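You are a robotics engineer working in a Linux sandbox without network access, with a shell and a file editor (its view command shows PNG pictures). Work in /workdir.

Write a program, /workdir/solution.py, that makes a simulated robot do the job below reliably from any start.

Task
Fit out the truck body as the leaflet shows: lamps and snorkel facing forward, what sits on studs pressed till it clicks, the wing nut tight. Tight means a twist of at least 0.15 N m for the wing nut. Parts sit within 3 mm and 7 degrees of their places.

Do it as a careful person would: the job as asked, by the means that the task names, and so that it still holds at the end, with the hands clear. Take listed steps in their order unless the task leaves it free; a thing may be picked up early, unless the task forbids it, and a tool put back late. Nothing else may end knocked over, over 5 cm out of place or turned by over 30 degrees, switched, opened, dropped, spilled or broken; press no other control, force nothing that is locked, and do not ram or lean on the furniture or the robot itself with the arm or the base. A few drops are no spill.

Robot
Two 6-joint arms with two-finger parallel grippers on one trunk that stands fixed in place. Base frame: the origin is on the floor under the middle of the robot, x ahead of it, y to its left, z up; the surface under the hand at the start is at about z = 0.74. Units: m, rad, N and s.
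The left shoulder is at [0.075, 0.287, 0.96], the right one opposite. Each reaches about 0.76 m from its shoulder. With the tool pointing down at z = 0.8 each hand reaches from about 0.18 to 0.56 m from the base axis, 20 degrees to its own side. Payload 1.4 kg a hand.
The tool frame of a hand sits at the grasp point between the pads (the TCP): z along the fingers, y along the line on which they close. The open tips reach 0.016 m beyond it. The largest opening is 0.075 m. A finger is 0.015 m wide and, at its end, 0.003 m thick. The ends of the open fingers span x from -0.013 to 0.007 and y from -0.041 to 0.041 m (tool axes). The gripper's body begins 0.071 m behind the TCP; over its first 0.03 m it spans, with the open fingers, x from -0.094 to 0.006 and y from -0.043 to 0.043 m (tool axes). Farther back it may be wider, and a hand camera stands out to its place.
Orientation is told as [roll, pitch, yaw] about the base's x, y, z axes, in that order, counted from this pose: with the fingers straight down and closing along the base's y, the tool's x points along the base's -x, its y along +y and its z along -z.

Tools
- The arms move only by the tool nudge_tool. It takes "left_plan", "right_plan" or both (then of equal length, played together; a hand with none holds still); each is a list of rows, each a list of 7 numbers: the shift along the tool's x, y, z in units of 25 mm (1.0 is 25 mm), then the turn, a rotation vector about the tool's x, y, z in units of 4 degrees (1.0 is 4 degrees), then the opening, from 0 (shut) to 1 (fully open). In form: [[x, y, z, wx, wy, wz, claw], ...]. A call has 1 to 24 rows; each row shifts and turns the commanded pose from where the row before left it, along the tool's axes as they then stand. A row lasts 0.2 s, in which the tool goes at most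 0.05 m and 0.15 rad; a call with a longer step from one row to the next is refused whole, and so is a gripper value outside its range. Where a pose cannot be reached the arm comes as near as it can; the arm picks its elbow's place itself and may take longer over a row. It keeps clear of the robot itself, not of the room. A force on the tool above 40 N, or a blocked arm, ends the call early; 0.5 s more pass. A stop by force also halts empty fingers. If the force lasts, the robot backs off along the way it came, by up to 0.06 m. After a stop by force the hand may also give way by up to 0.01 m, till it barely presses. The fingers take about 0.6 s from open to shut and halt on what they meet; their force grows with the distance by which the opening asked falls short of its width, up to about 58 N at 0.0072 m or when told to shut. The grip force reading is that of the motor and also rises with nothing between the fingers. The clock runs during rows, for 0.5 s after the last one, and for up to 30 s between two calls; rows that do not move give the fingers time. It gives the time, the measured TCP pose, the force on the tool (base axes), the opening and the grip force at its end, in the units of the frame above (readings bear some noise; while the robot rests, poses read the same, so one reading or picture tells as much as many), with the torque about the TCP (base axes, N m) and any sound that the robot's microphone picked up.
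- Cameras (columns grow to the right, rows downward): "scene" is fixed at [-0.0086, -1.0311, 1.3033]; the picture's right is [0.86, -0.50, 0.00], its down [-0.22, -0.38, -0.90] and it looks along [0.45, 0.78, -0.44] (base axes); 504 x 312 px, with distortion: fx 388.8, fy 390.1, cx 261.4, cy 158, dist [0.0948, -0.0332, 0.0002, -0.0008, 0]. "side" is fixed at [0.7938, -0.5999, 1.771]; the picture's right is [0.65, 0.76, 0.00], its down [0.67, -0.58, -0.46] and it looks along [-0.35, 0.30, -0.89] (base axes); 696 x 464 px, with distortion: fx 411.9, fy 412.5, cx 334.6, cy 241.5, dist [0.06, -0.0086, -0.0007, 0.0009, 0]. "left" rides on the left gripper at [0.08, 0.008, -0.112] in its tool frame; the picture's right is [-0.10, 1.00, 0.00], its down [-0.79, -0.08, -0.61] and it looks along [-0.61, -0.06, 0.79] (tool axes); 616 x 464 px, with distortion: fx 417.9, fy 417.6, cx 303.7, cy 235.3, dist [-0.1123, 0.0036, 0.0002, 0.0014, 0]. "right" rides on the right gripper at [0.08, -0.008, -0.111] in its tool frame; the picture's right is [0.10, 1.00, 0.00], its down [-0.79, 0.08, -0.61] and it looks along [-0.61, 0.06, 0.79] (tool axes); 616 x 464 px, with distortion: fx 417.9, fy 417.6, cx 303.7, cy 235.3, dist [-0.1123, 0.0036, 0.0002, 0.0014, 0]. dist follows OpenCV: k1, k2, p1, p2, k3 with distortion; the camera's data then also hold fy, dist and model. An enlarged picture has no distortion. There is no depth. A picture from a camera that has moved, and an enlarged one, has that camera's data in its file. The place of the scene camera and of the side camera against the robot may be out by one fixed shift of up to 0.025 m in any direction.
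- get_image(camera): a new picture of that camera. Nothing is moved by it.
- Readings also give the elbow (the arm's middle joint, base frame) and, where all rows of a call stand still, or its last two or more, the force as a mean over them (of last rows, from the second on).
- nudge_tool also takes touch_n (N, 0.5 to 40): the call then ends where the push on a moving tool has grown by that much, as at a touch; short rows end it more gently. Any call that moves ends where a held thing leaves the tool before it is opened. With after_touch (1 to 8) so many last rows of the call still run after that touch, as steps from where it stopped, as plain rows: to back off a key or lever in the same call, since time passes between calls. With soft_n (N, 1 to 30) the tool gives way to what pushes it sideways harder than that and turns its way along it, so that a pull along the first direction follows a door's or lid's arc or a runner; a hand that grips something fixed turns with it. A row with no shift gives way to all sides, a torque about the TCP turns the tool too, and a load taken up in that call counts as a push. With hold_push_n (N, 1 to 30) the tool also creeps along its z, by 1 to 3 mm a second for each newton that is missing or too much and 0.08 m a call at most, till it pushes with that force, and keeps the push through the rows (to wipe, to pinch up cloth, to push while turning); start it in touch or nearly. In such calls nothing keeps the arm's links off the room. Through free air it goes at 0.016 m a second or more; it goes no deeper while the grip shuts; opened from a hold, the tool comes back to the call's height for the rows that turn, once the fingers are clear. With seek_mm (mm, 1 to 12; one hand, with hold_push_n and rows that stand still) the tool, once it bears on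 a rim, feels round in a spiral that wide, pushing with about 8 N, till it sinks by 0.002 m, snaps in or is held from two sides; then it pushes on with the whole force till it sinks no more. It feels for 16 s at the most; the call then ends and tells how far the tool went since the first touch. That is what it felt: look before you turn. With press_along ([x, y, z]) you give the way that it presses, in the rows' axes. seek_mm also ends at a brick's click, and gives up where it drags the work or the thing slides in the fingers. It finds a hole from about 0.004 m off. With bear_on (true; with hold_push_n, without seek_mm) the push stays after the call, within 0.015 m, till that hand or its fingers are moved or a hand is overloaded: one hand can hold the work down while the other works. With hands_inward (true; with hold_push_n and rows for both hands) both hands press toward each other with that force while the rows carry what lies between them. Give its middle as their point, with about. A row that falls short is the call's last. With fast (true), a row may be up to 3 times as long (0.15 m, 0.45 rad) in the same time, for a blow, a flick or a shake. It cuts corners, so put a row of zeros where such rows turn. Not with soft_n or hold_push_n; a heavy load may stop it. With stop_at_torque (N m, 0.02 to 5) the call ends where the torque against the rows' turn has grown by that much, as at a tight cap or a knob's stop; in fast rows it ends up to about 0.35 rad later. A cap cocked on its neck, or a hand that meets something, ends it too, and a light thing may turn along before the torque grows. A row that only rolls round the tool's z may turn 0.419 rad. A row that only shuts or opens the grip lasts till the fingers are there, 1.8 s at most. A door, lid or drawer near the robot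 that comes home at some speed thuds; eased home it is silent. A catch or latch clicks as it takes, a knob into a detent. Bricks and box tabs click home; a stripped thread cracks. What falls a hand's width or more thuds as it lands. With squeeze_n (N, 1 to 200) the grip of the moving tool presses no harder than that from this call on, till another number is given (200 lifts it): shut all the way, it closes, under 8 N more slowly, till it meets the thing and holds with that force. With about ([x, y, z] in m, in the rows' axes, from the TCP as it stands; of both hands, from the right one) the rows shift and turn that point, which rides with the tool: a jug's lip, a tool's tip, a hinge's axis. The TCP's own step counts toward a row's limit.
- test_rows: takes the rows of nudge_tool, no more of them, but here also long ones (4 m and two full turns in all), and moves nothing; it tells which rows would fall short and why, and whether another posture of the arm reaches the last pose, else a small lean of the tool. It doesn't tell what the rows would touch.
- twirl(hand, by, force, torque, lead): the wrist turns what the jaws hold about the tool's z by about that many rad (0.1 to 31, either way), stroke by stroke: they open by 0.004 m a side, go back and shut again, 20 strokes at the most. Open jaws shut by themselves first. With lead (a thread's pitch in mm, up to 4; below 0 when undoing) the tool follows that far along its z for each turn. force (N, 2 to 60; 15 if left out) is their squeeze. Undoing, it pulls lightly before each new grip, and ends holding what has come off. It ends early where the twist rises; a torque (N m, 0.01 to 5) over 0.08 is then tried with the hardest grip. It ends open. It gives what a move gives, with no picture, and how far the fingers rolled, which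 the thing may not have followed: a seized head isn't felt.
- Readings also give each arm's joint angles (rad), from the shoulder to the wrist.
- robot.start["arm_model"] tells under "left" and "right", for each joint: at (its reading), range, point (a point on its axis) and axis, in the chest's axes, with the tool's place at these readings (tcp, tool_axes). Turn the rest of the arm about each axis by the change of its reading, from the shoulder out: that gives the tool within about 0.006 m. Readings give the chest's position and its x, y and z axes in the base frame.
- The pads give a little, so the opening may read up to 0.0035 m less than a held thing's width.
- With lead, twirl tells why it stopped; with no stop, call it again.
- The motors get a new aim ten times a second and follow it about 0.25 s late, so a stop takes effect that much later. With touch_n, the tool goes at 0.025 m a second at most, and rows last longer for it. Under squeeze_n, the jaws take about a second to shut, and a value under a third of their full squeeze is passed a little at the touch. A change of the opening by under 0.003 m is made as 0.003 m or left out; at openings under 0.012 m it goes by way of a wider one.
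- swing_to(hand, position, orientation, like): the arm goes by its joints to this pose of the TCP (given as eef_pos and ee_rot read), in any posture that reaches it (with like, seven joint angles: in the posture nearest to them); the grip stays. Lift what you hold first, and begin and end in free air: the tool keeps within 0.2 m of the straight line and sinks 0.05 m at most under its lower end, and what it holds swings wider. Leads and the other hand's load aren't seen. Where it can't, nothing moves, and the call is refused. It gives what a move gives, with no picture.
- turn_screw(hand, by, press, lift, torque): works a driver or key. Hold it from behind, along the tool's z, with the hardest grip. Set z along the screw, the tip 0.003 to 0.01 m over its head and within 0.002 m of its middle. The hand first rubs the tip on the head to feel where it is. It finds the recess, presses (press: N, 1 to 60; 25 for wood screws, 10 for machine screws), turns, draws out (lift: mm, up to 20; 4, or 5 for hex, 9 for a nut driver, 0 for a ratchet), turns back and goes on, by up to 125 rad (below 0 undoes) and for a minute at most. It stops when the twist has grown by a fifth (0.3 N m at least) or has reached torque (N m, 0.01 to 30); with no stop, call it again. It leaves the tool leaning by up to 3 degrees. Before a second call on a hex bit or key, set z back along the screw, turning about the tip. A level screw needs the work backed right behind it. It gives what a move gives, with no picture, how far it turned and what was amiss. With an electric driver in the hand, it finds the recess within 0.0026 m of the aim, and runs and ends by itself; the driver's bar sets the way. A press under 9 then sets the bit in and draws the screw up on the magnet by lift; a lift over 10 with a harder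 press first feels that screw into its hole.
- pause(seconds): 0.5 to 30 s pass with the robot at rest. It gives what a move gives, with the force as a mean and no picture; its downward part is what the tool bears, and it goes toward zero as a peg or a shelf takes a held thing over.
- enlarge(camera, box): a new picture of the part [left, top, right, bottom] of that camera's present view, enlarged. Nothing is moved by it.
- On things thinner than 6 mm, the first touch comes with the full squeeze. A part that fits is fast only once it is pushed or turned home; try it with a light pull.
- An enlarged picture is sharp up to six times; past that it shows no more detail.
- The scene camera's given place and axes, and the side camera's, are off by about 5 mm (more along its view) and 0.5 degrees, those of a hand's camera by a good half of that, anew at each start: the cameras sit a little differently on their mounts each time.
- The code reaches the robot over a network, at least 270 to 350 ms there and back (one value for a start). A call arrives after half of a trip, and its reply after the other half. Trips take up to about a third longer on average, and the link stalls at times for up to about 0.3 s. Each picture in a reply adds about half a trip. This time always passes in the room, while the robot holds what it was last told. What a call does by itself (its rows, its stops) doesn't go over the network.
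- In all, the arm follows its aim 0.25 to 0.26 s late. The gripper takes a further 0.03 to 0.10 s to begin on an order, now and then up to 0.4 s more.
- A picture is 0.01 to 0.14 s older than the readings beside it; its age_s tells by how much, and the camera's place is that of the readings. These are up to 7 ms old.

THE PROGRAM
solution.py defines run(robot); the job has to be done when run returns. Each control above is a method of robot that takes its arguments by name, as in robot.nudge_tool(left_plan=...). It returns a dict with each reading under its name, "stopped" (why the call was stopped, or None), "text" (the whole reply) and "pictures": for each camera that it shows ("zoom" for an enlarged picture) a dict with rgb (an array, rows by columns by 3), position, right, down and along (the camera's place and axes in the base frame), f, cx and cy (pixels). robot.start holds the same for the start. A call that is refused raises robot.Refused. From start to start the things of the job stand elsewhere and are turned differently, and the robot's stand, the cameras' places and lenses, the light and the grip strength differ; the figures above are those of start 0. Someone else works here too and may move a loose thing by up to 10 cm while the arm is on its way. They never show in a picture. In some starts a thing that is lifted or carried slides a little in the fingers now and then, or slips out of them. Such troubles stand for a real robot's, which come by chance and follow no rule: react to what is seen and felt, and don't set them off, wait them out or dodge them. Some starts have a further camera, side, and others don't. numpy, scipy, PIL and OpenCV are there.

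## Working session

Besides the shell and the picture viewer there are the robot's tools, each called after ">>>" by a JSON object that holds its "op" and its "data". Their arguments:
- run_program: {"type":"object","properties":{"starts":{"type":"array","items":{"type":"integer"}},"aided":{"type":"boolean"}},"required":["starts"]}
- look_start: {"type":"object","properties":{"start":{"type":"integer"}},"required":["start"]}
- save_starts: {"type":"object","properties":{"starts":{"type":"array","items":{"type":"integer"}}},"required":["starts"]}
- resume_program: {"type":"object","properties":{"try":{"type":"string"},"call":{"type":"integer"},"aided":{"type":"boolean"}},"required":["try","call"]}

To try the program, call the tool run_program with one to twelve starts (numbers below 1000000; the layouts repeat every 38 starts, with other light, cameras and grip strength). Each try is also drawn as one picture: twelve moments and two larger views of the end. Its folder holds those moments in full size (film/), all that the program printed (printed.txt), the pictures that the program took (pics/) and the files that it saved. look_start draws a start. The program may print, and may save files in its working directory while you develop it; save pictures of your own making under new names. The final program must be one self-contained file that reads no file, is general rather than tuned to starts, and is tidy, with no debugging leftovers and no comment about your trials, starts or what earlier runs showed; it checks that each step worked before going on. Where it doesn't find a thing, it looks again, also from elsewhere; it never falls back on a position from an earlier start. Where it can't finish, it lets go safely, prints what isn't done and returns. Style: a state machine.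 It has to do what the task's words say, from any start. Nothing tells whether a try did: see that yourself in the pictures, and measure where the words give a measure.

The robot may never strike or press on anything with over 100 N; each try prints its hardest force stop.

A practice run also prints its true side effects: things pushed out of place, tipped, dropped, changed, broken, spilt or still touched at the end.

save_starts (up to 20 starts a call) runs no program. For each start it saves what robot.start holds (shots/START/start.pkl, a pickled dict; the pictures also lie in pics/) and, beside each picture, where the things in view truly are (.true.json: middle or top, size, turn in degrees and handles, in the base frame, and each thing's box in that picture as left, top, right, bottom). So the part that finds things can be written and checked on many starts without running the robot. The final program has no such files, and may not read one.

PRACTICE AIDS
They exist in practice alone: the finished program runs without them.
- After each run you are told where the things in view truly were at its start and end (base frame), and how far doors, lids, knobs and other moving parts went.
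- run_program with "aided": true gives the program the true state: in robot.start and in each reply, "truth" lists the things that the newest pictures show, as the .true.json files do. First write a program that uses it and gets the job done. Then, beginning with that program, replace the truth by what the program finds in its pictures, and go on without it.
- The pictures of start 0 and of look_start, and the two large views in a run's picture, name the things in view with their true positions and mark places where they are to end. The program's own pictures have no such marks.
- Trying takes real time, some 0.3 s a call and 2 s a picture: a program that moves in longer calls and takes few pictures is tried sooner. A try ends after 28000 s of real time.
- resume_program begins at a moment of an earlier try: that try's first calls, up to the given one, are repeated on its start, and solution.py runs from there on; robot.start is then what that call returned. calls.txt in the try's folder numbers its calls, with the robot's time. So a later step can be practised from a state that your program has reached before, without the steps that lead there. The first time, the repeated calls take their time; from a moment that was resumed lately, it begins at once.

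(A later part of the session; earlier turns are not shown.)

```bash
cd /workdir; cat src/a_geometry.py src/b_shapes.py src/e_parts.py
```

```text
"""Fits out a model truck body as its leaflet shows, with two arms that are guided by their hand cameras."""
import collections
import dataclasses
import functools
import itertools

import cv2
import numpy as np
from scipy import ndimage
from scipy.linalg import block_diag
from scipy.sparse.csgraph import dijkstra
from scipy.spatial import ConvexHull
from scipy.spatial.distance import cdist
from scipy.spatial.transform import Rotation

MM = 1e-3
DEG = np.pi / 180
TABLE_Z = 0.74
X, Y, Z = np.eye(3)
inv = np.linalg.inv
norm = np.linalg.norm


# ---------------------------------------------------------------- poses

def rot_x(a):
    c, s = np.cos(a), np.sin(a)
    return np.array([[1, 0, 0], [0, c, -s], [0, s, c]])


def rot_y(a):
    c, s = np.cos(a), np.sin(a)
    return np.array([[c, 0, s], [0, 1, 0], [-s, 0, c]])


def rot_z(a):
    c, s = np.cos(a), np.sin(a)
    return np.array([[c, -s, 0], [s, c, 0], [0, 0, 1]])


def rot_of(vector):
    return cv2.Rodrigues(np.array(vector, float))[0]


def vector_of(rotation):
    return Rotation.from_matrix(rotation).as_rotvec()


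def pose(rotation=np.eye(3), position=(0, 0, 0)):
    matrix = np.eye(4)
    matrix[:3, :3], matrix[:3, 3] = rotation, position
    return matrix


def shift(offset):
    return pose(position=offset)


def pose_of(step):
    """The pose of a six-vector: a shift and a rotation vector."""
    return pose(rot_of(step[3:]), step[:3])


def step_of(matrix):
    return np.r_[matrix[:3, 3], vector_of(matrix[:3, :3])]


def carry(matrix, points):
    return np.asarray(points) @ matrix[:3, :3].T + matrix[:3, 3]


def unit(vector):
    return vector / (norm(vector, axis=-1, keepdims=True) + 1e-12)


def skew(v):
    return np.array([[0, -v[2], v[1]], [v[2], 0, -v[0]], [-v[1], v[0], 0]])


def adjoint(matrix):
    """Takes a small step in the axes of a pose to the same step in the axes of its parent."""
    rotation = matrix[:3, :3]
    return np.block([[rotation, skew(matrix[:3, 3]) @ rotation], [np.zeros((3, 3)), rotation]])


def gap(a, b):
    """Distance and angle between two poses."""
    step = step_of(inv(a) @ b)
    return norm(step[:3]), norm(step[3:])


# ---------------------------------------------------------------- convex solids (corner points in mm)

def box(xs, ys, zs):
    return np.array(list(itertools.product(xs, ys, zs)), float)


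def rounded(corners, radius):
    """A body with eight corners whose edges are rounded off."""
    outward = np.sign(corners - corners.mean(0))
    arcs = unit(box((0, 1), (0, 1), (0, 1))[1:])
    return (corners[:, None] + radius * outward[:, None] * (arcs - 1)).reshape(-1, 3)


def prism(outline, axis, ends):
    return np.array([np.insert(np.array(point, float), axis, end) for point in outline for end in ends])


def lathe(profile, axis=2, at=(0, 0, 0), sides=24):
    """A body of revolution from (radius, height) pairs."""
    angles = (np.arange(sides) + 0.5) * 2 * np.pi / sides
    grow = 2 / (1 + np.cos(np.pi / sides))
    rings = [prism(grow * radius * np.c_[np.cos(angles), np.sin(angles)], axis, (height,)) for radius, height in profile]
    return np.vstack(rings) + at


def disc(radius, ends, axis=2, at=(0, 0, 0), sides=24):
    return lathe([(radius, end) for end in ends], axis, at, sides)


def rod(start, end, radius):
    start, end = np.array(start, float), np.array(end, float)
    along = unit(end - start)
    across = unit(np.cross(along, (0.8, 0.59, 0.1)))
    return disc(radius, (0, norm(end - start)), sides=10) @ np.array([across, np.cross(along, across), along]) + start


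def hoop(half, top, foot, bend, radius, axis, at):
    """The rods of an upright hoop that spans the given axis."""
    side = [(half, foot)] + [(half - bend + bend * np.cos(a), top - bend + bend * np.sin(a))
                             for a in np.linspace(0, np.pi / 2, 4)]
    path = [np.eye(3)[axis] * u + Z * v + at for u, v in side + [(-u, v) for u, v in side[::-1]]]
    return [rod(a, b, radius) for a, b in zip(path, path[1:])]


class Hull:
    """A convex solid: its planes and its edges."""

    def __init__(self, corners):
        self.corners = corners * MM
        hull = ConvexHull(self.corners)
        self.planes = np.unique(hull.equations.round(7), axis=0)
        self.middle = (self.corners.min(0) + self.corners.max(0)) / 2
        self.radius = norm(self.corners - self.middle, axis=1).max()
        normals = hull.equations[:, :3]
        edges = [(*np.delete(hull.simplices[face], k), face, other)
                 for face, others in enumerate(hull.neighbors) for k, other in enumerate(others)
                 if other > face and normals[face] @ normals[other] < 0.9999]
        edges = np.array(edges)
        self.ends, self.sides = edges[:, :2], normals[edges[:, 2:]]


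class Shape:
    """A thing's look: convex pieces, each (corners, paint, edges). Edges is 'all', 'outline' or 'none'."""

    def __init__(self, pieces):
        self.hulls = [Hull(piece[0]) for piece in pieces]
        self.paints = [piece[1] for piece in pieces]
        self.middles = np.array([hull.middle for hull in self.hulls])
        self.radii = np.array([hull.radius for hull in self.hulls])
        self.corners = np.vstack([hull.corners for hull in self.hulls])
        self.middle = (self.corners.min(0) + self.corners.max(0)) / 2
        self.radius = norm(self.corners - self.middle, axis=1).max()
        first = np.cumsum([0] + [len(hull.corners) for hull in self.hulls])
        shown = [k for k, piece in enumerate(pieces) if piece[2] != 'none'] or [0]
        self.ends = np.vstack([self.hulls[k].ends + first[k] for k in shown])
        self.sides = np.vstack([self.hulls[k].sides for k in shown])
        self.piece = np.concatenate([np.full(len(self.hulls[k].ends), k) for k in shown])
        creased = np.array([piece[2] == 'all' for piece in pieces])[self.piece]
        self.crease = creased & ((self.sides[:, 0] * self.sides[:, 1]).sum(1) < 0.75)

    def cast(self, eye, rays):
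        """For unit rays from one point: distance, piece and face normal of the first hit."""
        depth, piece, normal = np.full(len(rays), np.inf), np.full(len(rays), -1), np.zeros((len(rays), 3))
        offsets = self.middles - eye
        along = offsets @ rays.T
        near = ((offsets ** 2).sum(1)[:, None] - along ** 2 < self.radii[:, None] ** 2) & (along > -self.radii[:, None])
        for k in np.flatnonzero(near.any(1)):
            which, planes = np.flatnonzero(near[k]), self.hulls[k].planes
            slope = rays[which] @ planes[:, :3].T + 1e-12
            reach = -(planes[:, :3] @ eye + planes[:, 3]) / slope
            entries = np.where(slope < 0, reach, -np.inf)
            face = entries.argmax(1)
            entry = entries[np.arange(len(which)), face]
            hit = (entry > 0) & (entry < np.where(slope > 0, reach, np.inf).min(1)) & (entry < depth[which])
            depth[which[hit]], piece[which[hit]], normal[which[hit]] = entry[hit], k, planes[face[hit], :3]
        return depth, piece, normal


# ---------------------------------------------------------------- the things (mm; x forward, z up, origin under the middle)

SIDES = (1, -1)


def stud(x, y, z, square=False):
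    half, shank, top, tip = 2.1, 4.3, 5.8, 1.5
    if square:
        corners = np.vstack([box((-half, half), (-half, half), (0, shank)), box((-tip, tip), (-tip, tip), (top,))])
    else:
        corners = lathe([(half, 0), (half, shank), (tip, top)], sides=12)
    return corners + (x, y, z), 'steel', 'outline'


def pane(corners, thickness, paint='glass'):
    return np.vstack([corners, np.array(corners) - thickness]), paint, 'outline'


def truck_cab():
    back, front, half, belt = -83.2, 74.2, 94.8, 86.6
    roof_back, roof_front, roof_half, roof = -78.4, 41.8, 80.5, 148.6
    cab = np.vstack([box((back, front), (-half, half), (belt - 5,)), box((roof_back, roof_front), (-roof_half, roof_half), (roof,))])
    pieces = [(rounded(cab, 3.3), 'tan', 'outline')]
    for low, high, inward in (((72.8, 82.6, 91.7), (45.8, 72.4, 140.7), X), ((-82.5, 66.6, 105.0), (-80.0, 59.8, 138.7), -X)):
        pieces.append(pane([np.multiply(corner, (1, side, 1)) for corner in (low, high) for side in SIDES], inward))
    low_y, low_z, high_y, high_z = 91.4, 95.2, 82.3, 138.6
    for (a, b), (c, d) in (((-74.2, -21.6), (-69.9, -22.1)), ((-14.0, 62.7), (-13.9, 36.8))):
        for side in SIDES:
            pieces.append(pane(np.vstack([box((a, b), (side * low_y,), (low_z,)), box((c, d), (side * high_y,), (high_z,))]), side * Y))
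    for x, y in ((23.1, 48.0), (-61.2, 58.0)):
        pieces += [stud(x, side * y, roof) for side in SIDES]
    return pieces


def truck_front():
    half, nose, hood, bumper = 94.9, 204.8, 85.9, 35.3
    pieces = [(rounded(box((-82, nose), (-half, half), (58, hood)), 1.0), 'tan', 'outline'),
              (rounded(box((192, nose), (-half, half), (14.5, 80)), 5), 'tan', 'outline'),
              (box((-94, 82), (-half, half), (4, 60)), 'tan', 'none'),
              (box((-215, 195), (-62, 62), (0, 58)), 'black', 'none'),
              (rounded(box((200, 241.6), (-89.7, 89.5), (21.2, bumper)), 2.2), 'bumper', 'outline'),
              (box((nose - 1, 206.8), (-49.7, 49.5), (53.8, 78.8)), 'grille', 'outline'),
              stud(95.7, -79.8, hood, True)]
    stud_x = 226.1
    for side in SIDES:
        pieces += [(disc(10.4, (nose - 1, 207.7), 0, (0, side * 67.9, 68.2)), 'steel', 'outline'),
                   stud(stud_x, side * 62.0, bumper), stud(stud_x, side * 14.0, bumper)]
        pieces += [(box((x - 6.7, x + 6.7), (side * 94, side * 96.7), (72.6, 75.2)), 'black', 'outline') for x in (-65.0, -2.9)]
        for x in (138.0, -152.0):
            arch = [(x + way * u, side * 94.5, v) for way in SIDES for u, v in ((56.4, 10), (39.2, 51.0), (33.5, 56.6))]
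            pieces += [(rod(arch[a], arch[b], 2.4), 'black', 'outline') for a, b in ((0, 1), (2, 5), (3, 4))]
            pieces += [(prism([(x + way * 58, 10), (x + way * 40, 58), (x + way * 68, 58), (x + way * 68, 10)], 1,
                              (side * 90, side * half)), 'tan', 'none') for way in SIDES]
    return pieces


def truck_bed():
    half, tail, front, floor, top, wall = 94.9, -231.9, -84.2, 62.7, 87.1, 4.9
    pieces = [(box((tail + 2, front), (2 - half, half - 2), (floor - 4, floor)), 'slate', 'none'),
              (rounded(box((tail, tail + wall), (-half, half), (12.7, top)), 2.1), 'tan', 'outline'),
              (box((front - 2.0, front + 2), (-half + 2, half - 2), (58, top - 2)), 'tan', 'none'),
              (box((front - 2.1, front), (wall - half, half - wall), (floor, floor + 1)), 'tan', 'outline'),
              (box((tail + 3, tail + wall + 1 / 10), (wall - half, half - wall), (floor, floor + 1)), 'tan', 'outline'),
              (rounded(box((-244.1, -225), (-87.9, 87.9), (17.5, 33.0)), 3.9), 'bumper', 'outline')]
    for side in SIDES:
        pieces += [(rounded(box((tail, front), (side * (half - wall), side * half), (58, top)), 1.7), 'tan', 'outline'),
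                   (box((tail + wall, front), (side * (half - wall - 1 / 10), side * (half - 3)), (floor, floor + 1)), 'tan', 'outline'),
                   (box((-232.7, tail + 1), (side * 76.2, side * 90.1), (56.9, 78.2)), 'red', 'outline'),
                   stud(-113.0, -49.9 + side * 14.0, floor)]
    post = (-157.0, 38.3, 0)
    pieces += [(disc(2.8, (floor, 92), at=post, sides=12), 'iron', 'outline'), (disc(2.5, (92, 104.6), at=post, sides=12), 'steel', 'outline')]
    x, y, deep, wide, rim, pitch, thick = -198.0, -52.1, 8.7, 17.8, 76.5, 11.0, 2.6
    far = pitch + deep + thick
    pieces += [(box((x + a, x + b), (y - wide - thick, y + wide + thick), (floor, rim)), 'black', 'all')
               for a, b in ((-far, thick - far), (deep - pitch, pitch - deep), (far - thick, far))]
    pieces += [(box((x - far, x + far), (y + side * wide, y + side * (wide + thick)), (floor, rim)), 'black', 'all') for side in SIDES]
    holder, lip = (-158.0, -52.0, 0), 76.6
    return pieces + [(disc(10.5, (floor, lip), at=holder), 'black', 'all'), (disc(7.8, (lip - 1, lip + 1 / 20), at=holder), 'shade', 'outline')]


def truck():
    return truck_cab() + truck_front() + truck_bed()


def slab(length, width, low, high):
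    return box((-length / 2, length / 2), (-width / 2, width / 2), (low, high))


def rack():
    deck, middle = 11.4, -10.1
    pieces = [(slab(136.0, 155.7, 0, deck), 'black', 'outline')]
    for side in SIDES:
        pieces += [(corners, 'black', 'outline') for corners in hoop(50.8, 27.9, deck, 8.6, 2.7, 0, (-12.0, side * 77.1, 0))]
        pieces += [stud(60.3, side * y, deck, True) for y in (19.1, 57.3)]
        pieces += [stud(middle + way * 29.0, side * 47.2, deck) for way in SIDES] + [stud(-10.1 + side * 16.0, 0, deck)]
    return pieces


def lamp():
    middle, rim = (0, 0, 18.6), 10.0
    return [(slab(13.7, 13.4, 0, 9.7), 'black', 'outline'),
            (lathe([(5.0, -7), (8.4, -3), (rim, 1.1), (rim, 5.1)], 0, middle), 'black', 'outline'),
            (disc(8.8, (6, 7.0), 0, middle), 'yellow', 'outline')]


def board():
    top = 7.6
    return [(slab(99.6, 27.7, 0, top), 'orange', 'all')] + \
           [(disc(2.9, (top - -0.1, top + 1 / 20), at=(side * 29.0, 0, 0), sides=12), 'hole', 'outline') for side in SIDES]


def pallet():
    return [(slab(64, 80, 0, 4), 'wood', 'outline')] + [(slab(7, 80, 4, 12) + (side * 16, 0, 0), 'wood', 'outline') for side in SIDES]


def latches(spacing, reach, low, high):
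    return [(slab(6, 1, low, high) + (way * spacing, side * (reach - 1 / 2), 0), 'steel', 'outline') for way in SIDES for side in SIDES]


def case():
    return [(rounded(slab(56.5, 34.5, 0, 28.0), 1.1), 'green', 'outline')] + latches(14.0, 18.1, 15.2, 23.9)


def snorkel():
    back, front, low, top, half = -5.7, 9.3, 56.8, 70.2, 5.2
    head = prism([(back, low), (front, low), (front, top), (-1.0, top), (back, 65.3)], 1, (-half, half))
    return [(slab(19.4, 17.3, 0, 10.5), 'black', 'outline'), (disc(5.7, (9, 58), sides=16), 'black', 'outline'),
            (head, 'black', 'outline'), (box((7, front + 4 / 5), (-5, 5), (58, 69)), 'grille', 'none')]


def winch():
    plate, inner, outer = 8.2, 10.9, 22.9
    return [(slab(21.6, 46.0, 0, plate), 'grey', 'all'), (disc(8.9, (-inner, inner), 1, (0, 0, 17.0)), 'steel', 'outline')] + \
           [(rounded(slab(20.0, outer - inner, plate - 1, 26.9) + (0, side * (inner + outer) / 2, 0), 3.0), 'red', 'outline')
            for side in SIDES]


def bull_bar():
    half, rung = 62.0, 42.0
    return [(corners, 'steel', 'outline') for corners in hoop(half, 72.8, 9, 16.1, 4, 1, (0, 0, 0))] + \
           [(rod((0, -half, rung), (0, half, rung), 5 / 2), 'steel', 'outline')] + \
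           [(slab(22.2, 14.0, 0, 10.0) + (0, side * half, 0), 'steel', 'all') for side in SIDES]


def can(paint):
    body = np.vstack([slab(15.4, 33.5, 0, 37.1), slab(14.5, 25.7, 30, 40.1)])
    return [(body, paint, 'outline'), (disc(3.9, (41.5, 44.7), sides=16), 'black', 'outline'), (slab(2, 26, 40, 45), paint, 'none')]


def cooler():
    seam = 27.9
    return [(rounded(slab(34.2, 49.9, 0, seam + 1), 0.2), 'teal', 'outline'), (rounded(slab(34.8, 50.8, seam, 36.3), 2.2), 'white', 'outline')]


def extinguisher():
    radius = 6.8
    return [(lathe([(radius, 0), (radius, 33.5), (5.9, 36.2), (2.1, 39.5)]), 'red', 'outline'),
            (disc(radius + 1 / 10, (16.2, 26.9)), 'white', 'outline'), (disc(2, (39, 44), sides=8), 'steel', 'none'),
            (disc(4.1, (44.0, 45.9), sides=16), 'black', 'outline')]


def ring(inner, outer, ends, count=12):
    """The sectors of a thick-walled tube."""
    angles = np.linspace(0, 2 * np.pi / count, 3)
    outline = np.vstack([outer * np.c_[np.cos(angles), np.sin(angles)], inner * np.c_[np.cos(angles), np.sin(angles)][::2]])
    return [prism(outline, 2, ends) @ rot_z(k * angles[-1]) for k in range(count)]


def tyre():
    top, tread, rim, hub, web = 34.0, 45.5, 25.3, 7.6, 13
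    return [(corners, 'black', 'outline') for corners in ring(rim, tread, (0, top), 16)] + \
           [(corners, 'white', 'outline') for corners in ring(23, rim, (web, top), 16)] + \
           [(disc(rim, (0, web)), 'white', 'none'), (disc(hub, (web, top)), 'white', 'outline'),
            (disc(3.1, (top, top + 1 / 5), sides=16), 'hub', 'outline')]


def wing_nut():
    wing = [(5, 1.9), (15.3, 7.8), (16.0, 13.0), (15.5, 17.1), (13.4, 18.6), (9.5, 18.1), (5, 10.9)]
    thick = 1.3
    return [(disc(6.6, (0, 10.5)), 'brass', 'outline')] + \
           [(prism([(side * u, v) for u, v in wing], 0, (-thick, thick)), 'brass', 'outline') for side in SIDES]


def leaflet():
    return [(prism([(0, 0), (2, 0), (151, 259), (149, 260)], 1, (-212, 212)), 'white', 'outline'),
            (prism([(6, 0), (180, 0), (130, 215)], 1, (-190, 190)), 'white', 'none')]


def finger():
    """The finger on the tool's +y side, when shut."""
    base, knee, tip, front = -59.9, -8.1, 16.1, 5.6
    back_knee, back_tip = -25.0, -6.1
    ribs = [((front, 2.8, tip - 1), (back_tip, 2.2, tip)), ((front, 6.4, knee), (back_knee, 5.0, knee)),
            ((front, 15.9, -32.2), (-38.8, 8.0, -30.6)), ((front, 26.6, base), (-64.0, 17.3, base))]
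    pieces = [(np.array([(x, y * outer, z) for x, y, z in lower + upper for outer in (0, 1)]), 'finger', 'outline')
              for lower, upper in zip(ribs, ribs[1:])]
    return pieces + [(box((-94, front), (0, 21), (-71.0, base)), 'finger', 'none')]


def palm():
    return [(box((-80, -8), (-48, 48), (-92, -78)), 'finger', 'none'), (box((-80, 5), (-45, 45), (-80, -68)), 'finger', 'none'),
            (disc(29, (-200, -90), at=(-44, 0, 0), sides=12), 'finger', 'none')]


def stand():
    """The robot's own table, mast and shoulders."""
    return [(box((-90, 165), (-437, 437), (700, 865)), 'black', 'none'), (disc(45, (860, 1500), at=(-10, 0, 0), sides=8), 'black', 'none')] + \
           [(disc(55, (860, 1010), at=(65, side * 300, 0), sides=8), 'black', 'none') for side in SIDES]


# ---------------------------------------------------------------- the parts: how each can be held, and where it belongs

@dataclasses.dataclass(eq=False)
class Pinch:
    """Where the fingers can close on a thing (mm, in its own axes)."""
    point: tuple
    axis: np.ndarray
    width: float
    depths: tuple   # how far the fingertips may reach past the point
    cost: float = 0.0


@dataclasses.dataclass(eq=False)
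class Grasp:
    pinch: Pinch
    tool: np.ndarray
    cost: float = 0.0

    @property
    def width(self):
        return self.pinch.width * MM

    def sweep(self, wider):
        """Balls for the space that the hand needs to get there with its fingers so much wider than the thing."""
        balls = hand_balls(min(self.width + wider, OPEN))
        tips = balls[(balls[:, 2] > 0.01) | (balls[:, 3] > 0.02)]
        return placed(self.tool, np.vstack([balls] + [tips - (0, 0, back, 0) for back in (0.006, 0.012, 0.02, 0.03, 0.04)]))


class Grasps(list):
    """Grasps with their poses, the spaces they need and their costs as arrays."""

    def __init__(self, grasps):
        super().__init__(grasps)
        self.tools, self.costs = np.array([grasp.tool for grasp in self]), np.array([grasp.cost for grasp in self])
        self.sweeps = np.array([grasp.sweep(6 * MM) for grasp in self], np.float32)


def spins(count):
    return poses(turns(2, np.arange(count) * 2 * np.pi / count), np.zeros(3))


UPRIGHT = np.eye(3)


@dataclasses.dataclass(eq=False)
class Kind:
    """What is known of a kind of thing beforehand. Lengths are in mm, in the thing's own axes."""
    pieces: object
    pinches: tuple = ()
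    folds: int = 1            # it is the same again after this part of a turn about its z
    pegs: tuple = ((0, 0),)   # where studs, or the walls of a holder, first meet it
    entry: float = 6          # how high over its seat they do so
    crown: tuple = None       # where a fingertip can press it home, if it clicks
    rests: tuple = (UPRIGHT,)  # how it usually lies on the table
    wobble: float = 0.3       # and by how many degrees it may lean from that

    def solid(self):
        return Solid(self.pieces())

    def twins(self):
        return spins(self.folds)

    def grasps(self):
        """Every way to hold the thing that keeps the hand off the rest of it."""
        found = []
        for pinch in self.pinches:
            start = unit(np.cross(pinch.axis, X if abs(pinch.axis[0]) < 0.01 else Z if abs(pinch.axis[2]) < 0.01 else Y))
            for angle, side, depth in itertools.product(np.arange(-180, 180, 7.5) * DEG, SIDES, pinch.depths):
                along, across = rot_of(pinch.axis * angle) @ start, side * pinch.axis
                tool = pose(np.c_[np.cross(across, along), across, along], MM * (pinch.point + along * (depth - 16)))
                found.append(Grasp(pinch, tool, pinch.cost + 1 - depth / max(pinch.depths)))
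        free = clearance(np.array([grasp.sweep(5 * MM) for grasp in found]), [(self.solid, np.eye(4))], -1) > 0.3 * MM
        return Grasps(grasp for grasp, good in zip(found, free) if good)

    def pokes(self):
        """Ways to set the shut fingertips on its crown."""
        shut = Pinch(self.crown, Y, -6, ())
        leans = [rot_z(way) @ rot_y(tilt) @ rot_z(-way) for tilt in np.arange(0, 41, 10) * DEG for way in np.arange(8 if tilt else 1) * np.pi / 4]
        tools = (poses(np.array(leans), MM * np.array(self.crown))[:, None] @ spins(8) @ pose(DOWN, (0, 0, 0.016))).reshape(-1, 4, 4)
        return Grasps(Grasp(shut, shift(Z * (self.crown[2] * MM + MM - placed(tool, FINGER_BALLS)[:, 2].min())) @ tool) for tool in tools)


def can_kind(paint):
    pinches = Pinch((0, 0, 31), Y, 33.5, (8, 5)), Pinch((0, 0, 33), X, 15.4, (8, 5)), Pinch((0, 0, 20), Y, 33.5, (5, 2), 0.7)
    return Kind(lambda: can(paint), pinches, 2, ((0, 17), (0, -17)), 14)


def round_pinches(point, axis, about, angles, width, depths, cost=0.0):
    """Pinches on something round, whose axes are turned about it by some degrees."""
    return [Pinch(point, rot_of(about * angle * DEG) @ axis, width, depths, cost + abs(angle) / 60) for angle in angles]


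KINDS = {
    'leaflet': Kind(leaflet), 'stand': Kind(stand),
    'truck': Kind(truck, [Pinch((x, side * 92.4, 80), Y, 5, (8, 5), (-x - 100) / 100) for x in (-103, -130) for side in SIDES] +
                  [Pinch((-229.4, y, 80), X, 5, (8, 5), 1.5) for y in (-60, 0, 60)]),
    'pallet': Kind(pallet, [Pinch((side * 16, 0, 9), X, 7, (3.5, 2)) for side in SIDES], 2),
    'rack': Kind(rack, [pinch for x in (-25, 0, 22) for side in SIDES for pinch in
                        round_pinches((x, side * 77.1, 27.9), Y, X, (0, 25, -25, 45, -45), 5.4, (12, 7), abs(x) / 40)],
                 pegs=((42, 48), (42, -48), (-42, 58), (-42, -58)), crown=(-10, 0, 11.4)),
    'lamp': Kind(lamp, round_pinches((2.5, 0, 18.6), Y, X, (0, 15, -15, 30, -30), 20, (7, 5, 3)) +
                 [Pinch((0, 0, 18.6), X, 14, (7, 4), 0.2), Pinch((2, 0, 14.3), Z, 28.6, (6, 3), 1)],
                 crown=(3, 0, 28.6), rests=(rot_y(-90 * DEG), UPRIGHT)),
    'board': Kind(board, [Pinch((0, 0, 5), Y, 28, (3.5, 2, 0.5))], 2, ((29, 0), (-29, 0)), crown=(0, 0, 7.6)),
    'case': Kind(case, [Pinch((0, 0, 21), Y, 35, (10, 6)), Pinch((0, 0, 21), X, 57, (10, 6))], 2, ((16, 0), (-16, 0)), crown=(0, 0, 28)),
    'snorkel': Kind(snorkel, [Pinch((0, 0, z), rot_z(a * DEG) @ X, 11.4, (7, 4, 2), cost) for z, cost in ((22, 0), (42, 0.2)) for a in (0, 45, 90, 135)] +
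                    [Pinch((0, 0, 63), Y, 10.4, (10, 6), 0.2)], crown=(2, 0, 70.2), rests=(rot_x(93 * DEG), rot_x(-93 * DEG), UPRIGHT), wobble=1),
    'winch': Kind(winch, [Pinch((0, 0, 18), Y, 46, (9, 5, 3)), Pinch((0, 0, 17), X, 18, (7, 5), 0.3), Pinch((0, 0, 13), Z, 26, (7, 4), 0.7)],
                  2, ((0, 14), (0, -14)), crown=(0, 0, 26), rests=(rot_y(93 * DEG), UPRIGHT), wobble=1),
    'bull bar': Kind(bull_bar, round_pinches((0, 0, 72.8), X, Y, (0, 20, -20), 8, (10, 6)) +
                     [Pinch((0, side * 62, 27), Y, 8, (6, 4, 2), 1) for side in SIDES],
                     2, ((0, 62), (0, -62)), crown=(0, 0, 76.8), rests=(rot_y(96 * DEG), UPRIGHT)),
    'water can': can_kind('blue'), 'fuel can': can_kind('red'),
    'cooler': Kind(cooler, [Pinch((0, 0, 28), Y, 50.5, (10, 6)), Pinch((0, 0, 28), X, 35, (10, 6))], 2, ((0, 14), (0, -14)), crown=(0, 0, 36.3)),
    'extinguisher': Kind(extinguisher, [Pinch((0, 0, 28), Y, 13.6, (8, 5, 2))], 12, entry=14),
    'tyre': Kind(tyre, [Pinch((0, 0, 29), Y, 15.2, (6, 4), 0.3), Pinch((0, 34.5, 27), Y, 22.5, (7, 4))], 12, entry=42),
    'nut': Kind(wing_nut, [Pinch((0, 0, 13), Y, 32, (6, 4, 2))], 2, entry=8, rests=(rot_y(95 * DEG), UPRIGHT), wobble=8),
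}

Step = collections.namedtuple('Step', 'name base at')  # a kind, what it goes on, and where (mm)

JOB = [Step('rack', 'truck', (-19.0, 0, 148.6)),
       *[Step('lamp', 'rack', (60.3, y, 11.4)) for y in (57.3, 19.1, -19.1, -57.3)],
       *[Step('board', 'rack', (-10.1, y, 11.4)) for y in (47.2, -47.2)],
       Step('case', 'rack', (-10.1, 0, 11.4)), Step('snorkel', 'truck', (95.7, -79.8, 85.9)),
       Step('winch', 'truck', (226.1, 0, 35.3)), Step('bull bar', 'truck', (226.1, 0, 35.3)),
       Step('water can', 'truck', (-187.0, -52.1, 62.7)), Step('fuel can', 'truck', (-209.0, -52.1, 62.7)),
       Step('cooler', 'truck', (-113.0, -49.9, 62.7)), Step('extinguisher', 'truck', (-158.0, -52.0, 62.7)),
       Step('tyre', 'truck', (-157.0, 38.3, 62.7)), Step('nut', 'truck', (-157.0, 38.3, 96.7))]


def seats_of(step):
    """The poses on its base at which a step's part is in its place."""
    return shift(np.multiply(step.at, MM)) @ (spins(12) if step.name == 'nut' else KINDS[step.name].twins)
```

```bash
cd /workdir; cat src/d_arm.py src/f_world.py
```

```text
# ---------------------------------------------------------------- the arms (all functions take stacks of postures or poses)

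HANDS = ('left', 'right')
SHOULDERS = {'left': np.array([0.06, 0.3, 0.96]), 'right': np.array([0.06, -0.3, 0.96])}
OFFSET, UPPER_ARM, FOREARM, BEND, WRIST = 0.02, 0.264, 0.25224, 0.2402, 0.074
TOOL = np.array([0.0442, 0, 0.166])
DOWN = np.diag([-1.0, 1, -1])
LOWEST = np.array([-1.9, -1.536, 0.5, -1.536, 0.035, -2.059])
HIGHEST = np.array([1.9, 2.059, 3.054, 1.536, 3.107, 2.059])
STIFFNESS = np.array([80.0, 80, 80, 10, 10, 10])
OPEN = 0.075


def turns(axis, angles):
    matrices = np.zeros(np.shape(angles) + (3, 3))
    a, b = (axis + 1) % 3, (axis + 2) % 3
    matrices[..., axis, axis] = 1
    matrices[..., a, a] = matrices[..., b, b] = np.cos(angles)
    matrices[..., b, a], matrices[..., a, b] = np.sin(angles), -np.sin(angles)
    return matrices


def poses(rotations, positions):
    matrices = np.zeros(np.broadcast_shapes(np.shape(rotations)[:-2], np.shape(positions)[:-1]) + (4, 4))
    matrices[..., :3, :3], matrices[..., :3, 3], matrices[..., 3, 3] = rotations, positions, 1
    return matrices


def chain(hand, q):
    """A point on each joint's axis, the axes, and the tool's pose."""
    base = turns(2, q[..., 0])
    links = [base @ turns(1, angle) for angle in (q[..., 1], q[..., 1] + q[..., 2] - BEND, q[..., 1:4].sum(-1))]
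    points = [SHOULDERS[hand] + OFFSET * base[..., 0]]
    for link, length in zip(links, (UPPER_ARM, FOREARM, WRIST)):
        points.append(points[-1] + length * link[..., 2])
    tool = links[2] @ turns(0, q[..., 4] - np.pi / 2) @ turns(2, q[..., 5])
    points = [points[0] - OFFSET * base[..., 0]] + points + points[-1:]
    axes = [base[..., 2], base[..., 1], base[..., 1], base[..., 1], links[2][..., 0], tool[..., 2]]
    return np.stack(points, -2), np.stack(axes, -2), poses(tool, points[-1] + tool @ TOOL)


def forward(hand, q):
    return chain(hand, np.asarray(q, float))[2]


def jacobian(hand, q):
    """The tool's step in its own axes for a turn of each joint."""
    points, axes, tool = chain(hand, q)
    return np.hstack([np.cross(axes, tool[:3, 3] - points) @ tool[:3, :3], axes @ tool[:3, :3]]).T


def backward(hand, tool):
    """The posture for a tool pose, and how far its joints are from their limits (below 0: out of reach)."""
    wrist = tool[..., :3, 3] - tool[..., :3, :3] @ TOOL - SHOULDERS[hand]
    swivel = np.arctan2(wrist[..., 1], wrist[..., 0])
    local = turns(2, -swivel) @ tool[..., :3, :3]
    sway = np.arccos(local[..., 1, 2].clip(-1, 1))
    pitch = (np.arctan2(local[..., 0, 2], local[..., 2, 2]) + 1) % (2 * np.pi) - 1
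    roll = np.arctan2(local[..., 1, 0], local[..., 1, 1])
    out = np.hypot(wrist[..., 0], wrist[..., 1]) - OFFSET - WRIST * np.sin(pitch)
    up = wrist[..., 2] - WRIST * np.cos(pitch)
    cosine = (out ** 2 + up ** 2 - UPPER_ARM ** 2 - FOREARM ** 2) / (2 * UPPER_ARM * FOREARM)
    elbow = np.arccos(cosine.clip(-1, 1))
    lean = np.arctan2(out, up) - np.arctan2(FOREARM * np.sin(elbow), UPPER_ARM + FOREARM * np.cos(elbow))
    q = np.stack([swivel, lean, elbow + BEND, pitch - lean - elbow - BEND, sway, roll], -1)
    return q, slack(q)


def slack(q):
    return np.minimum(q - LOWEST, HIGHEST - q).min(-1)


def read_pose(reply, hand):
    return pose(Rotation.from_euler('xyz', reply[hand + '_ee_rot']).as_matrix() @ DOWN, reply[hand + '_eef_pos'])


def read_posture(reply, hand):
    """The joints' coarse readings (the left arm counts three the other way round), refined by the pose that is read."""
    q = np.delete(reply[hand + '_joint angles'], 2)
    q = q if hand == 'right' else q * (-1, 1, 1, 1, -1, -1) + (0, 0, 0, 0, np.pi, 0)
    weights = np.repeat((7, 1), 3)
    slopes, miss = weights[:, None] * jacobian(hand, q), weights * step_of(inv(forward(hand, q)) @ read_pose(reply, hand))
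    return q + np.linalg.solve(slopes.T @ slopes + np.eye(6), slopes.T @ miss)


# ---------------------------------------------------------------- keeping clear

def finger_balls():
    """Points all over the finger on the tool's +y side."""
    ribs = np.array([(16, -6.2, 2.9, 2.4), (-8, -25, 6.6, 5.2), (-32, -41, 16, 9), (-52, -64, 24, 14), (-62, -94, 26, 16)]).T
    heights = np.array([16, 12, 8, 3, -2, -8, -16, -24, -32, -42, -52, -62, -74])
    backs, thick, thin = (np.interp(-heights, -ribs[0], row) for row in ribs[1:])
    return MM * np.array([(5.8 + share * (back - 5.8), outer * (a + share * (b - a)), z, 0)
                          for z, back, a, b in zip(heights, backs, thick, thin) for share in (0, 0.5, 1) for outer in (0, 1)])


FINGER_BALLS = finger_balls()
PALM_BALLS = MM * np.array([(x, y, -82, 13) for x in (-83, -64, -44, -24, -5) for y in (-36, -12, 12, 36)] +
                           [(-44, 0, z, 32) for z in (-110, -135, -165)] + [(-85, y, -108, 22) for y in (-14, 14)] +
                           [(87, 0, -121, 24), (58, 0, -131, 14), (34, 0, -128, 14), (10, 0, -120, 16)])


def hand_balls(opening):
    fingers = FINGER_BALLS + (0, opening / 2, 0, 0)
    return np.vstack([fingers, fingers * (1, -1, 1, 1), PALM_BALLS])


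def link_balls(hand, q):
    """Balls along the arm from the middle of the upper arm to the wrist."""
    points, axes, _ = chain(hand, q)
    spots = [points[..., k, :] + share * (points[..., k + 1, :] - points[..., k, :])
             for k, shares in ((1, (0.6, 0.8, 1)), (2, (0.2, 0.4, 0.6, 0.8, 1)), (3, (0.5, 1))) for share in shares]
    spots = np.stack(spots + [points[..., 4, :] - 0.035 * axes[..., 4, :]], -2)
    return np.concatenate([spots, np.full(spots.shape[:-1] + (1,), 0.042)], -1)


def placed(tools, balls):
    """Sets of balls that ride on poses."""
    spots = balls[..., :3] @ np.swapaxes(tools[..., :3, :3], -1, -2) + tools[..., None, :3, 3]
    return np.concatenate([spots, np.broadcast_to(balls[..., 3:], spots.shape[:-1] + (1,))], -1)


class Solid(Shape):
    """A shape with a table of distances from its surface, and with points that stand for that surface."""

    def __init__(self, pieces):
        super().__init__(pieces)
        self.step = step = np.clip(self.radius / 100, 0.7 * MM, 2 * MM if len(pieces) > 9 else 6 * MM)
        self.origin = self.corners.min(0) - 5 * step
        size = np.ceil((self.corners.max(0) - self.origin) / step).astype(int) + 6
        near = np.full(size, np.inf, np.float32)
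        for hull in self.hulls:
            low, high = (((end - self.origin) / step).astype(int) for end in (hull.corners.min(0), hull.corners.max(0)))
            cell = tuple(slice(a - 3, b + 5) for a, b in zip(low, high))
            x, y, z = (self.origin[k] + step * index.astype(np.float32) for k, index in enumerate(np.ogrid[cell]))
            near[cell] = np.minimum(near[cell], functools.reduce(np.maximum, (a * x + b * y + d + c * z for a, b, c, d in hull.planes)))
        far = step * ndimage.distance_transform_edt(near > step / 2)
        self.field = np.where(far > 2 * step, far, np.minimum(near, far + step / 2)).astype(np.float32)
        cloud = np.vstack([self.corners, self.origin + step * np.argwhere(np.abs(near) < step / 2)[::7]])
        cloud = cloud[self.distance(cloud) > -step]
        chosen, spread = [], norm(cloud - self.middle, axis=1)
        for _ in range(int(np.clip(self.radius / MM * 1.5, 50, 300))):
            chosen.append(cloud[spread.argmax()])
            spread = np.minimum(spread, norm(cloud - chosen[-1], axis=1))
        self.balls = np.c_[chosen, np.zeros(len(chosen))]

    def distance(self, points):
        index = (points - self.origin) / self.step
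        inside = index.clip(0, np.array(self.field.shape) - 1)
        beyond = self.step * norm(index - inside, axis=1)
        value = ndimage.map_coordinates(self.field, inside.T, order=1)
        return np.where(beyond > 0, np.hypot(value, beyond), value)


def clearance(balls, obstacles, floor=TABLE_Z, enough=0.04):
    """For each set of balls, its least distance from the table and from a list of (solid, pose)."""
    least = np.minimum(balls[..., 2] - balls[..., 3] - floor, enough)
    spots, radii, least = balls[..., :3].reshape(-1, 3), balls[..., 3].ravel(), least.ravel()
    for solid, place in obstacles:
        corners = carry(place, solid.corners)
        reach = enough + radii.max(initial=0)
        low, high = corners.min(0) - reach, corners.max(0) + reach
        near = np.flatnonzero((spots[:, 2] < high[2]) & (spots[:, 1] > low[1]) & (spots[:, 1] < high[1]))
        near = near[(spots[near, 0] > low[0]) & (spots[near, 0] < high[0])]
        if len(near):
            least[near] = np.minimum(least[near], solid.distance(carry(inv(place), spots[near])) - radii[near])
    return least.reshape(balls.shape[:-1]).min(-1)


# ---------------------------------------------------------------- what is where: one Kalman filter over arms, cameras and things

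PALM = Shape(palm())
FINGERS = [Shape([(corners * (1, side, 1), paint, edges) for corners, paint, edges in finger()]) for side in SIDES]


def spread_of(position, angle):
    """A covariance from standard deviations in mm and degrees."""
    return np.diag(np.r_[np.broadcast_to(position, 3) * MM, np.broadcast_to(angle, 3) * DEG] ** 2)


def spread_about(place, point, position, angle):
    """The same for turns about a point and along the world's axes, told in the axes of a pose."""
    change = adjoint(inv(place) @ shift(point))
    return change @ spread_of(position, angle) @ change.T


def resting(solid, rotation, spot, height=TABLE_Z):
    """The pose in which a solid lies on a level top with its middle over a spot."""
    return pose(rotation, np.r_[spot[:2] - (rotation @ solid.middle)[:2], height - (solid.corners @ rotation[2]).min()])


def settled(kind, place, height=TABLE_Z):
    """The nearest pose in which a thing can lie."""
    options = [(rest, place @ twin) for rest in kind.rests for twin in kind.twins]
    rest, turned = max(options, key=lambda option: option[0][2] @ option[1][2, :3])
    turn = turned[:3, :3] @ rest.T
    rotation = rot_z(np.arctan2(turn[1, 0] - turn[0, 1], turn[0, 0] + turn[1, 1])) @ rest @ turned[:3, :3].T @ place[:3, :3]
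    return resting(kind.solid, rotation, carry(place, kind.solid.middle), height)


def lying_spread(solid, place, position, yaw, tilt=0.3):
    return spread_about(place, carry(place, solid.middle), (position, position, 0.2), (tilt, tilt, yaw))


class Frame:
    """An uncertain pose that rides on a parent: an arm, another frame, or the world (None)."""

    def __init__(self, world, parent, local, spread):
        self.parent, self.local, self.slots = parent, local, world.claim(self, spread)

    def correct(self, step):
        self.local = self.local @ pose_of(step)

    @property
    def pose(self):
        return self.local if self.parent is None else self.parent.pose @ self.local

    def slopes(self, size):
        slopes = np.zeros((6, size)) if self.parent is None else adjoint(inv(self.local)) @ self.parent.slopes(size)
        slopes[:, self.slots] += np.eye(6)
        return slopes


class Thing(Frame):
    def __init__(self, world, name, local, spread):
        super().__init__(world, None, local, spread)
        self.name, self.kind, self.solid = name, KINDS[name], KINDS[name].solid
        self.home, self.done = local, False
        world.things.append(self)

    @property
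    def middle(self):
        return carry(self.pose, self.solid.middle)

    def rides_on(self, frame):
        return self is frame or self.parent is frame or (isinstance(self.parent, Thing) and self.parent.rides_on(frame))


class Camera(Frame):
    def __init__(self, world, name, picture, arm):
        self.name, self.gain, self.lens = name, None, {key: picture[key] for key in ('f', 'cx', 'cy')}
        self.size = np.array(np.shape(picture['rgb'])[1::-1])
        self.given = camera_pose(picture) if arm is None else inv(arm.read) @ camera_pose(picture)
        super().__init__(world, arm, self.given, spread_of(16, 0.6) if arm is None else spread_of(2.5, 0.3))

    def view(self, picture):
        view = View(picture, self.gain)
        view.camera, self.gain = self, view.gain
        view.offset = inv(self.given if self.parent is None else self.parent.read @ self.given) @ camera_pose(picture)
        return view

    def pixels(self, points):
        return points[..., :2] / np.maximum(points[..., 2:], 1e-3) * self.lens['f'] + (self.lens['cx'], self.lens['cy'])


class Arm:
    """An arm's readings, and how its tool truly lies off them: by joint offsets, play, a tilt, a shift and a wandering rest."""
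    DOUBTS = np.r_[0.012, 0.012, 0.02, 0.03, 0.03, 0.03, [0.0015] * 6, [0.004] * 3, [0.018] * 3, [0.0013] * 3, [0.004] * 3]

    def __init__(self, world, hand, reply):
        self.hand, self.errors, self.slots = hand, np.zeros(len(self.DOUBTS)), world.claim(self, np.diag(self.DOUBTS ** 2))
        self.q, self.play = read_posture(reply, hand), np.zeros(6)
        self.aim, self.learnt, self.opening, self.adrift = self.q, np.zeros((2, 6)), OPEN, True
        self.held, self.hold = None, 0.0
        self.note(reply)

    def note(self, reply):
        """Takes in the readings and tells how far the joints went."""
        self.read, self.width = read_pose(reply, self.hand), reply[self.hand + '_width']
        self.force = np.array(reply.get(self.hand + '_mean force', reply[self.hand + '_ft_force']))
        self.moment = np.array(reply[self.hand + '_moment'])
        before, self.q = self.q, read_posture(reply, self.hand)
        self.play = (self.play + (self.q - before) / 0.002).clip(-1, 1)
        return norm(self.q - before)

    @property
    def emptied(self):
        return self.width < 0.3 * self.hold

    def leads(self, q, ways):
        """How far each joint's aim must lead to move it one way (1, -1) against its friction, or to leave it at ease (0)."""
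        reach = UPPER_ARM * np.sin(q[1]) + FOREARM * np.sin(q[1] + q[2] - BEND)
        friction = np.array([0.006, max(0.074 * reach - 0.006, 0.006), 0.013, 0.017, 0.017, 0.012])
        return ways * friction + ((1 + ways) * self.learnt[0] + (1 - ways) * self.learnt[1]) / 2

    def learn(self, wanted, ways):
        self.learnt += 0.35 * np.array([ways > 0, ways < 0]) * (wanted - self.q).clip(-0.015, 0.015)
        self.learnt = 0.97 * self.learnt.clip(-0.04, 0.04)

    def correct(self, step):
        self.errors = self.errors + step

    def effects(self, q):
        """The tool's pose as read, and the shift and turn (world axes) that each error gives it."""
        points, axes, tool = chain(self.hand, q)
        joints = np.concatenate([np.cross(axes, tool[..., None, :3, 3] - points), axes], -1)
        plain = np.broadcast_to(np.eye(6), joints.shape)
        return tool, np.concatenate([joints, joints * self.play[:, None], plain, plain], -2)

    def tool(self, q):
        tool, effects = self.effects(q)
        return displaced(tool, self.errors @ effects)

    def posture(self, tool):
        """The readings at which the tool truly has this pose, and their distance from the joints' limits."""
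        q, margin = backward(self.hand, tool)
        for _ in range(3):
            q, margin = backward(self.hand, displaced(tool, -self.errors @ self.effects(q)[1]))
        return q, margin

    @property
    def pose(self):
        return self.tool(self.q)

    def slopes(self, size):
        slopes = np.zeros((6, size))
        slopes[:, self.slots] = adjoint(pose(self.pose[:3, :3].T)) @ self.effects(self.q)[1].T
        return slopes

    def balls(self):
        return np.vstack([placed(self.pose, hand_balls(self.width)), link_balls(self.hand, self.q)])


def displaced(tools, steps):
    spins = Rotation.from_rotvec(steps[..., 3:].reshape(-1, 3)).as_matrix().reshape(steps.shape[:-1] + (3, 3))
    return poses(spins @ tools[..., :3, :3], tools[..., :3, 3] + steps[..., :3])


class World:
    def __init__(self, start):
        self.spread, self.owners, self.things = np.zeros((0, 0)), [], []
        self.arms = {hand: Arm(self, hand, start) for hand in HANDS}
        self.cameras = {name: Camera(self, name, picture, self.arms.get(name)) for name, picture in start['pictures'].items()}
        self.grid = None

    def claim(self, owner, spread):
        first = len(self.spread)
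        self.spread = block_diag(self.spread, spread)
        self.owners.append(owner)
        return slice(first, len(self.spread))

    def note(self, reply):
        for arm in self.arms.values():
            kept, rest = np.exp(-arm.note(reply) / 0.6), slice(arm.slots.stop - 6, arm.slots.stop)
            arm.errors[-6:] *= kept
            self.spread[rest] *= kept
            self.spread[:, rest] *= kept
            self.spread[rest, rest] += (1 - kept ** 2) * np.diag(arm.DOUBTS[-6:] ** 2)

    def doubt(self, frame, spread):
        self.spread[frame.slots, frame.slots] += spread

    def put(self, frame, parent, local, spread):
        """Forgets what was known of a frame and places it anew."""
        frame.parent, frame.local = parent, local
        self.spread[frame.slots], self.spread[:, frame.slots] = 0, 0
        self.doubt(frame, spread)

    def relabel(self, thing, twin):
        """Turns a thing's axes to others in which it is the same."""
        change, thing.local = adjoint(inv(twin)), thing.local @ twin
        self.spread[thing.slots] = change @ self.spread[thing.slots]
        self.spread[:, thing.slots] = self.spread[:, thing.slots] @ change.T

    def lay(self, thing):
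        """Takes a thing to have come to rest on the table."""
        place = settled(thing.kind, thing.pose)
        self.put(thing, None, place, lying_spread(thing.solid, place, 2.5, 3, thing.kind.wobble))

    def between(self, base, frame):
        """The pose of a frame in another, and its slopes with all that is uncertain."""
        size = len(self.spread)
        if base is None:
            return frame.pose, frame.slopes(size)
        place = inv(base.pose) @ frame.pose
        return place, frame.slopes(size) - adjoint(inv(place)) @ base.slopes(size)

    def spread_between(self, base, frame):
        slopes = self.between(base, frame)[1]
        return slopes @ self.spread @ slopes.T

    def hand_over(self, frame, parent):
        """Lets a frame ride on another parent from now on."""
        frame.local, slopes = self.between(parent, frame)
        frame.parent = parent
        self.spread[frame.slots] = slopes @ self.spread
        self.spread[:, frame.slots] = self.spread @ slopes.T

    def fuse(self, base, frame, measured, information, pull=np.zeros(6)):
        """Takes in a measurement of a frame's pose in another."""
        total = np.zeros(len(self.spread))
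        for _ in range(3):
            place, slopes = self.between(base, frame)
            shared = self.spread @ slopes.T
            gain = shared @ inv(np.eye(6) + information @ slopes @ shared)
            step = gain @ (information @ (slopes @ total - step_of(inv(measured) @ place)) + pull) - total
            total += step
            for owner in self.owners:
                owner.correct(step[owner.slots])
        self.spread -= gain @ information @ shared.T
        self.spread = (self.spread + self.spread.T) / 2

    def obstacles(self, *left_out):
        solids = [(thing.solid, thing.pose) for thing in self.things if not any(thing.rides_on(frame) for frame in left_out)]
        return solids + [(KINDS['stand'].solid, np.eye(4))]

    def named(self, name):
        return [thing for thing in self.things if thing.name == name]

    # -------- pictures

    def scene(self, eye):
        """The things, then each hand's palm and two fingers, as a camera at this pose has them."""
        scene = [(thing.solid, thing.pose) for thing in self.things]
        for arm in self.arms.values():
            tool = arm.pose
            scene += [(PALM, tool)] + [(shape, tool @ shift(side * Y * arm.width / 2)) for shape, side in zip(FINGERS, SIDES)]
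        return [(shape, inv(eye) @ place) for shape, place in scene]

    def expose(self, view):
        """Evens out the camera's exposure by the paints that the view should show."""
        eye = view.camera.pose @ view.offset
        pixels = view.size * (np.indices((24, 24)).reshape(2, -1).T + 0.5) / 24
        rays = view.rays(pixels)
        _, which, _, paint, _ = cast(self.scene(eye), rays)
        spots = on_plane(inv(eye) @ shift(TABLE_Z * Z), rays)[:, :2]
        known = np.where(which < 0, (np.abs(spots - (0.5, -0.1)) < (0.25, 0.55)).all(1), which < len(self.things))
        weights = known / PAINT_SPREADS[paint, 0] ** 2 * np.where(PAINT_TONES[paint, 0] > 5, 1, 0.2)
        if known.sum() > 40:
            ratios = (np.exp(PAINT_TONES[paint, 0]) - 42) / (view.colours(pixels).sum(1) + 3)
            order = ratios.argsort()
            view.brighten(np.clip(ratios[order[np.searchsorted(weights[order].cumsum(), 0.4 * weights.sum())]], 0.5, 1.5))
            view.factor = ratios[order[np.searchsorted(weights[order].cumsum(), 0.4 * weights.sum())]]  # dev

    def accept(self, view, frame, match, floor, offset=np.eye(4)):
        """Fuses a match in a view, allowing for the faults of the model."""
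        soften, change = inv(np.eye(6) + match.information @ floor), adjoint(inv(offset))
        self.fuse(view.camera, frame, view.offset @ match.place @ inv(offset),
                  change.T @ soften @ match.information @ change, change.T @ soften @ match.pull)

    def see_grid(self, view):
        eye, floor = view.camera.pose @ view.offset, spread_of(0.2, 0.03)
        if self.grid is None:
            match = GridMatch(view, inv(eye) @ shift((0.45, 0, TABLE_Z)), spread_of((300, 300, 15), (4, 4, 30)), self.scene(eye))
            if match.quality < 0.5 or match.length < 100:
                return False
            found = eye @ match.place
            self.grid = Frame(self, None, pose(rot_z(vector_of(found[:3, :3])[2]), (*found[:2, 3], TABLE_Z)), spread_of((100, 100, 0), (0, 0, 20)))
        else:
            spread = self.spread_between(view.camera, self.grid) + spread_of(0.5, 0.1)
            match = GridMatch(view, inv(eye) @ self.grid.pose, spread, self.scene(eye))
            log('   grid', view.camera.name, match.quality, match.length, getattr(match, 'surprise', 0))  # dev
            if match.quality < 0.5 or match.length < 80 or match.surprise > 35:
                return False
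            if max(spread[0, 0], spread[1, 1]) > (0.2 * PITCH) ** 2:  # one line may be taken for the next
                floor = spread_of((500, 500, 0.2), 0.03)
        self.accept(view, self.grid, match, floor)
        return True

    def see_fingers(self, view):
        """Sets a hand's camera right against the fingers that it shows."""
        arm = view.camera.parent
        for k, side in enumerate(SIDES):
            scene, offset = self.scene(view.camera.pose @ view.offset), shift(side * Y * arm.width / 2)
            index, change = len(self.things) + 3 * HANDS.index(arm.hand) + 1 + k, adjoint(inv(offset))
            spread = change @ self.spread_between(view.camera, arm) @ change.T + spread_of(0.3, 0.2)
            match = Match(view, scene, index, spread, search(view, scene, index, spread)[0])
            log('   finger', arm.hand, match.quality, match.length, match.surprise)  # dev
            if match.quality > 0.4 and match.surprise < 30:
                self.accept(view, arm, match, spread_of(0.4, 0.3), offset)

    def see(self, view, thing, least=0.45):
        """Looks for a thing where it should be: True if it is there, False if not, None if it is out of sight."""
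        scene, index = self.scene(view.camera.pose @ view.offset), self.things.index(thing)
        outline = Outline(view, scene, index, 150)
        if len(outline) < 12:
            return None
        floor = spread_about(np.eye(4), thing.solid.middle, 0.15, np.hypot(0.05, 0.15 * MM / thing.solid.radius / DEG))
        spread = self.spread_between(view.camera, thing) + floor
        slopes = outline.slopes(view, scene[index][1])[1]
        wide = np.einsum('ni,ij,nj->n', slopes, spread, slopes).mean() > 2.5 ** 2
        guesses = [None] + ([search(view, scene, index, spread)[0]] if wide else [])
        match = max((Match(view, scene, index, spread, guess) for guess in guesses), key=lambda match: match.quality - 0.005 * match.surprise)
        log('   see', view.camera.name, thing.name, 'wide' * int(wide), match.quality, match.length / MM, match.surprise, step_of(inv(scene[index][1]) @ match.place) * UNITS)  # dev
        if match.length < min(1.2 * thing.solid.radius, 0.1):
            return None
        if match.quality < least or match.surprise > 30:
            return False
        self.accept(view, thing, match, floor)
        return True
```

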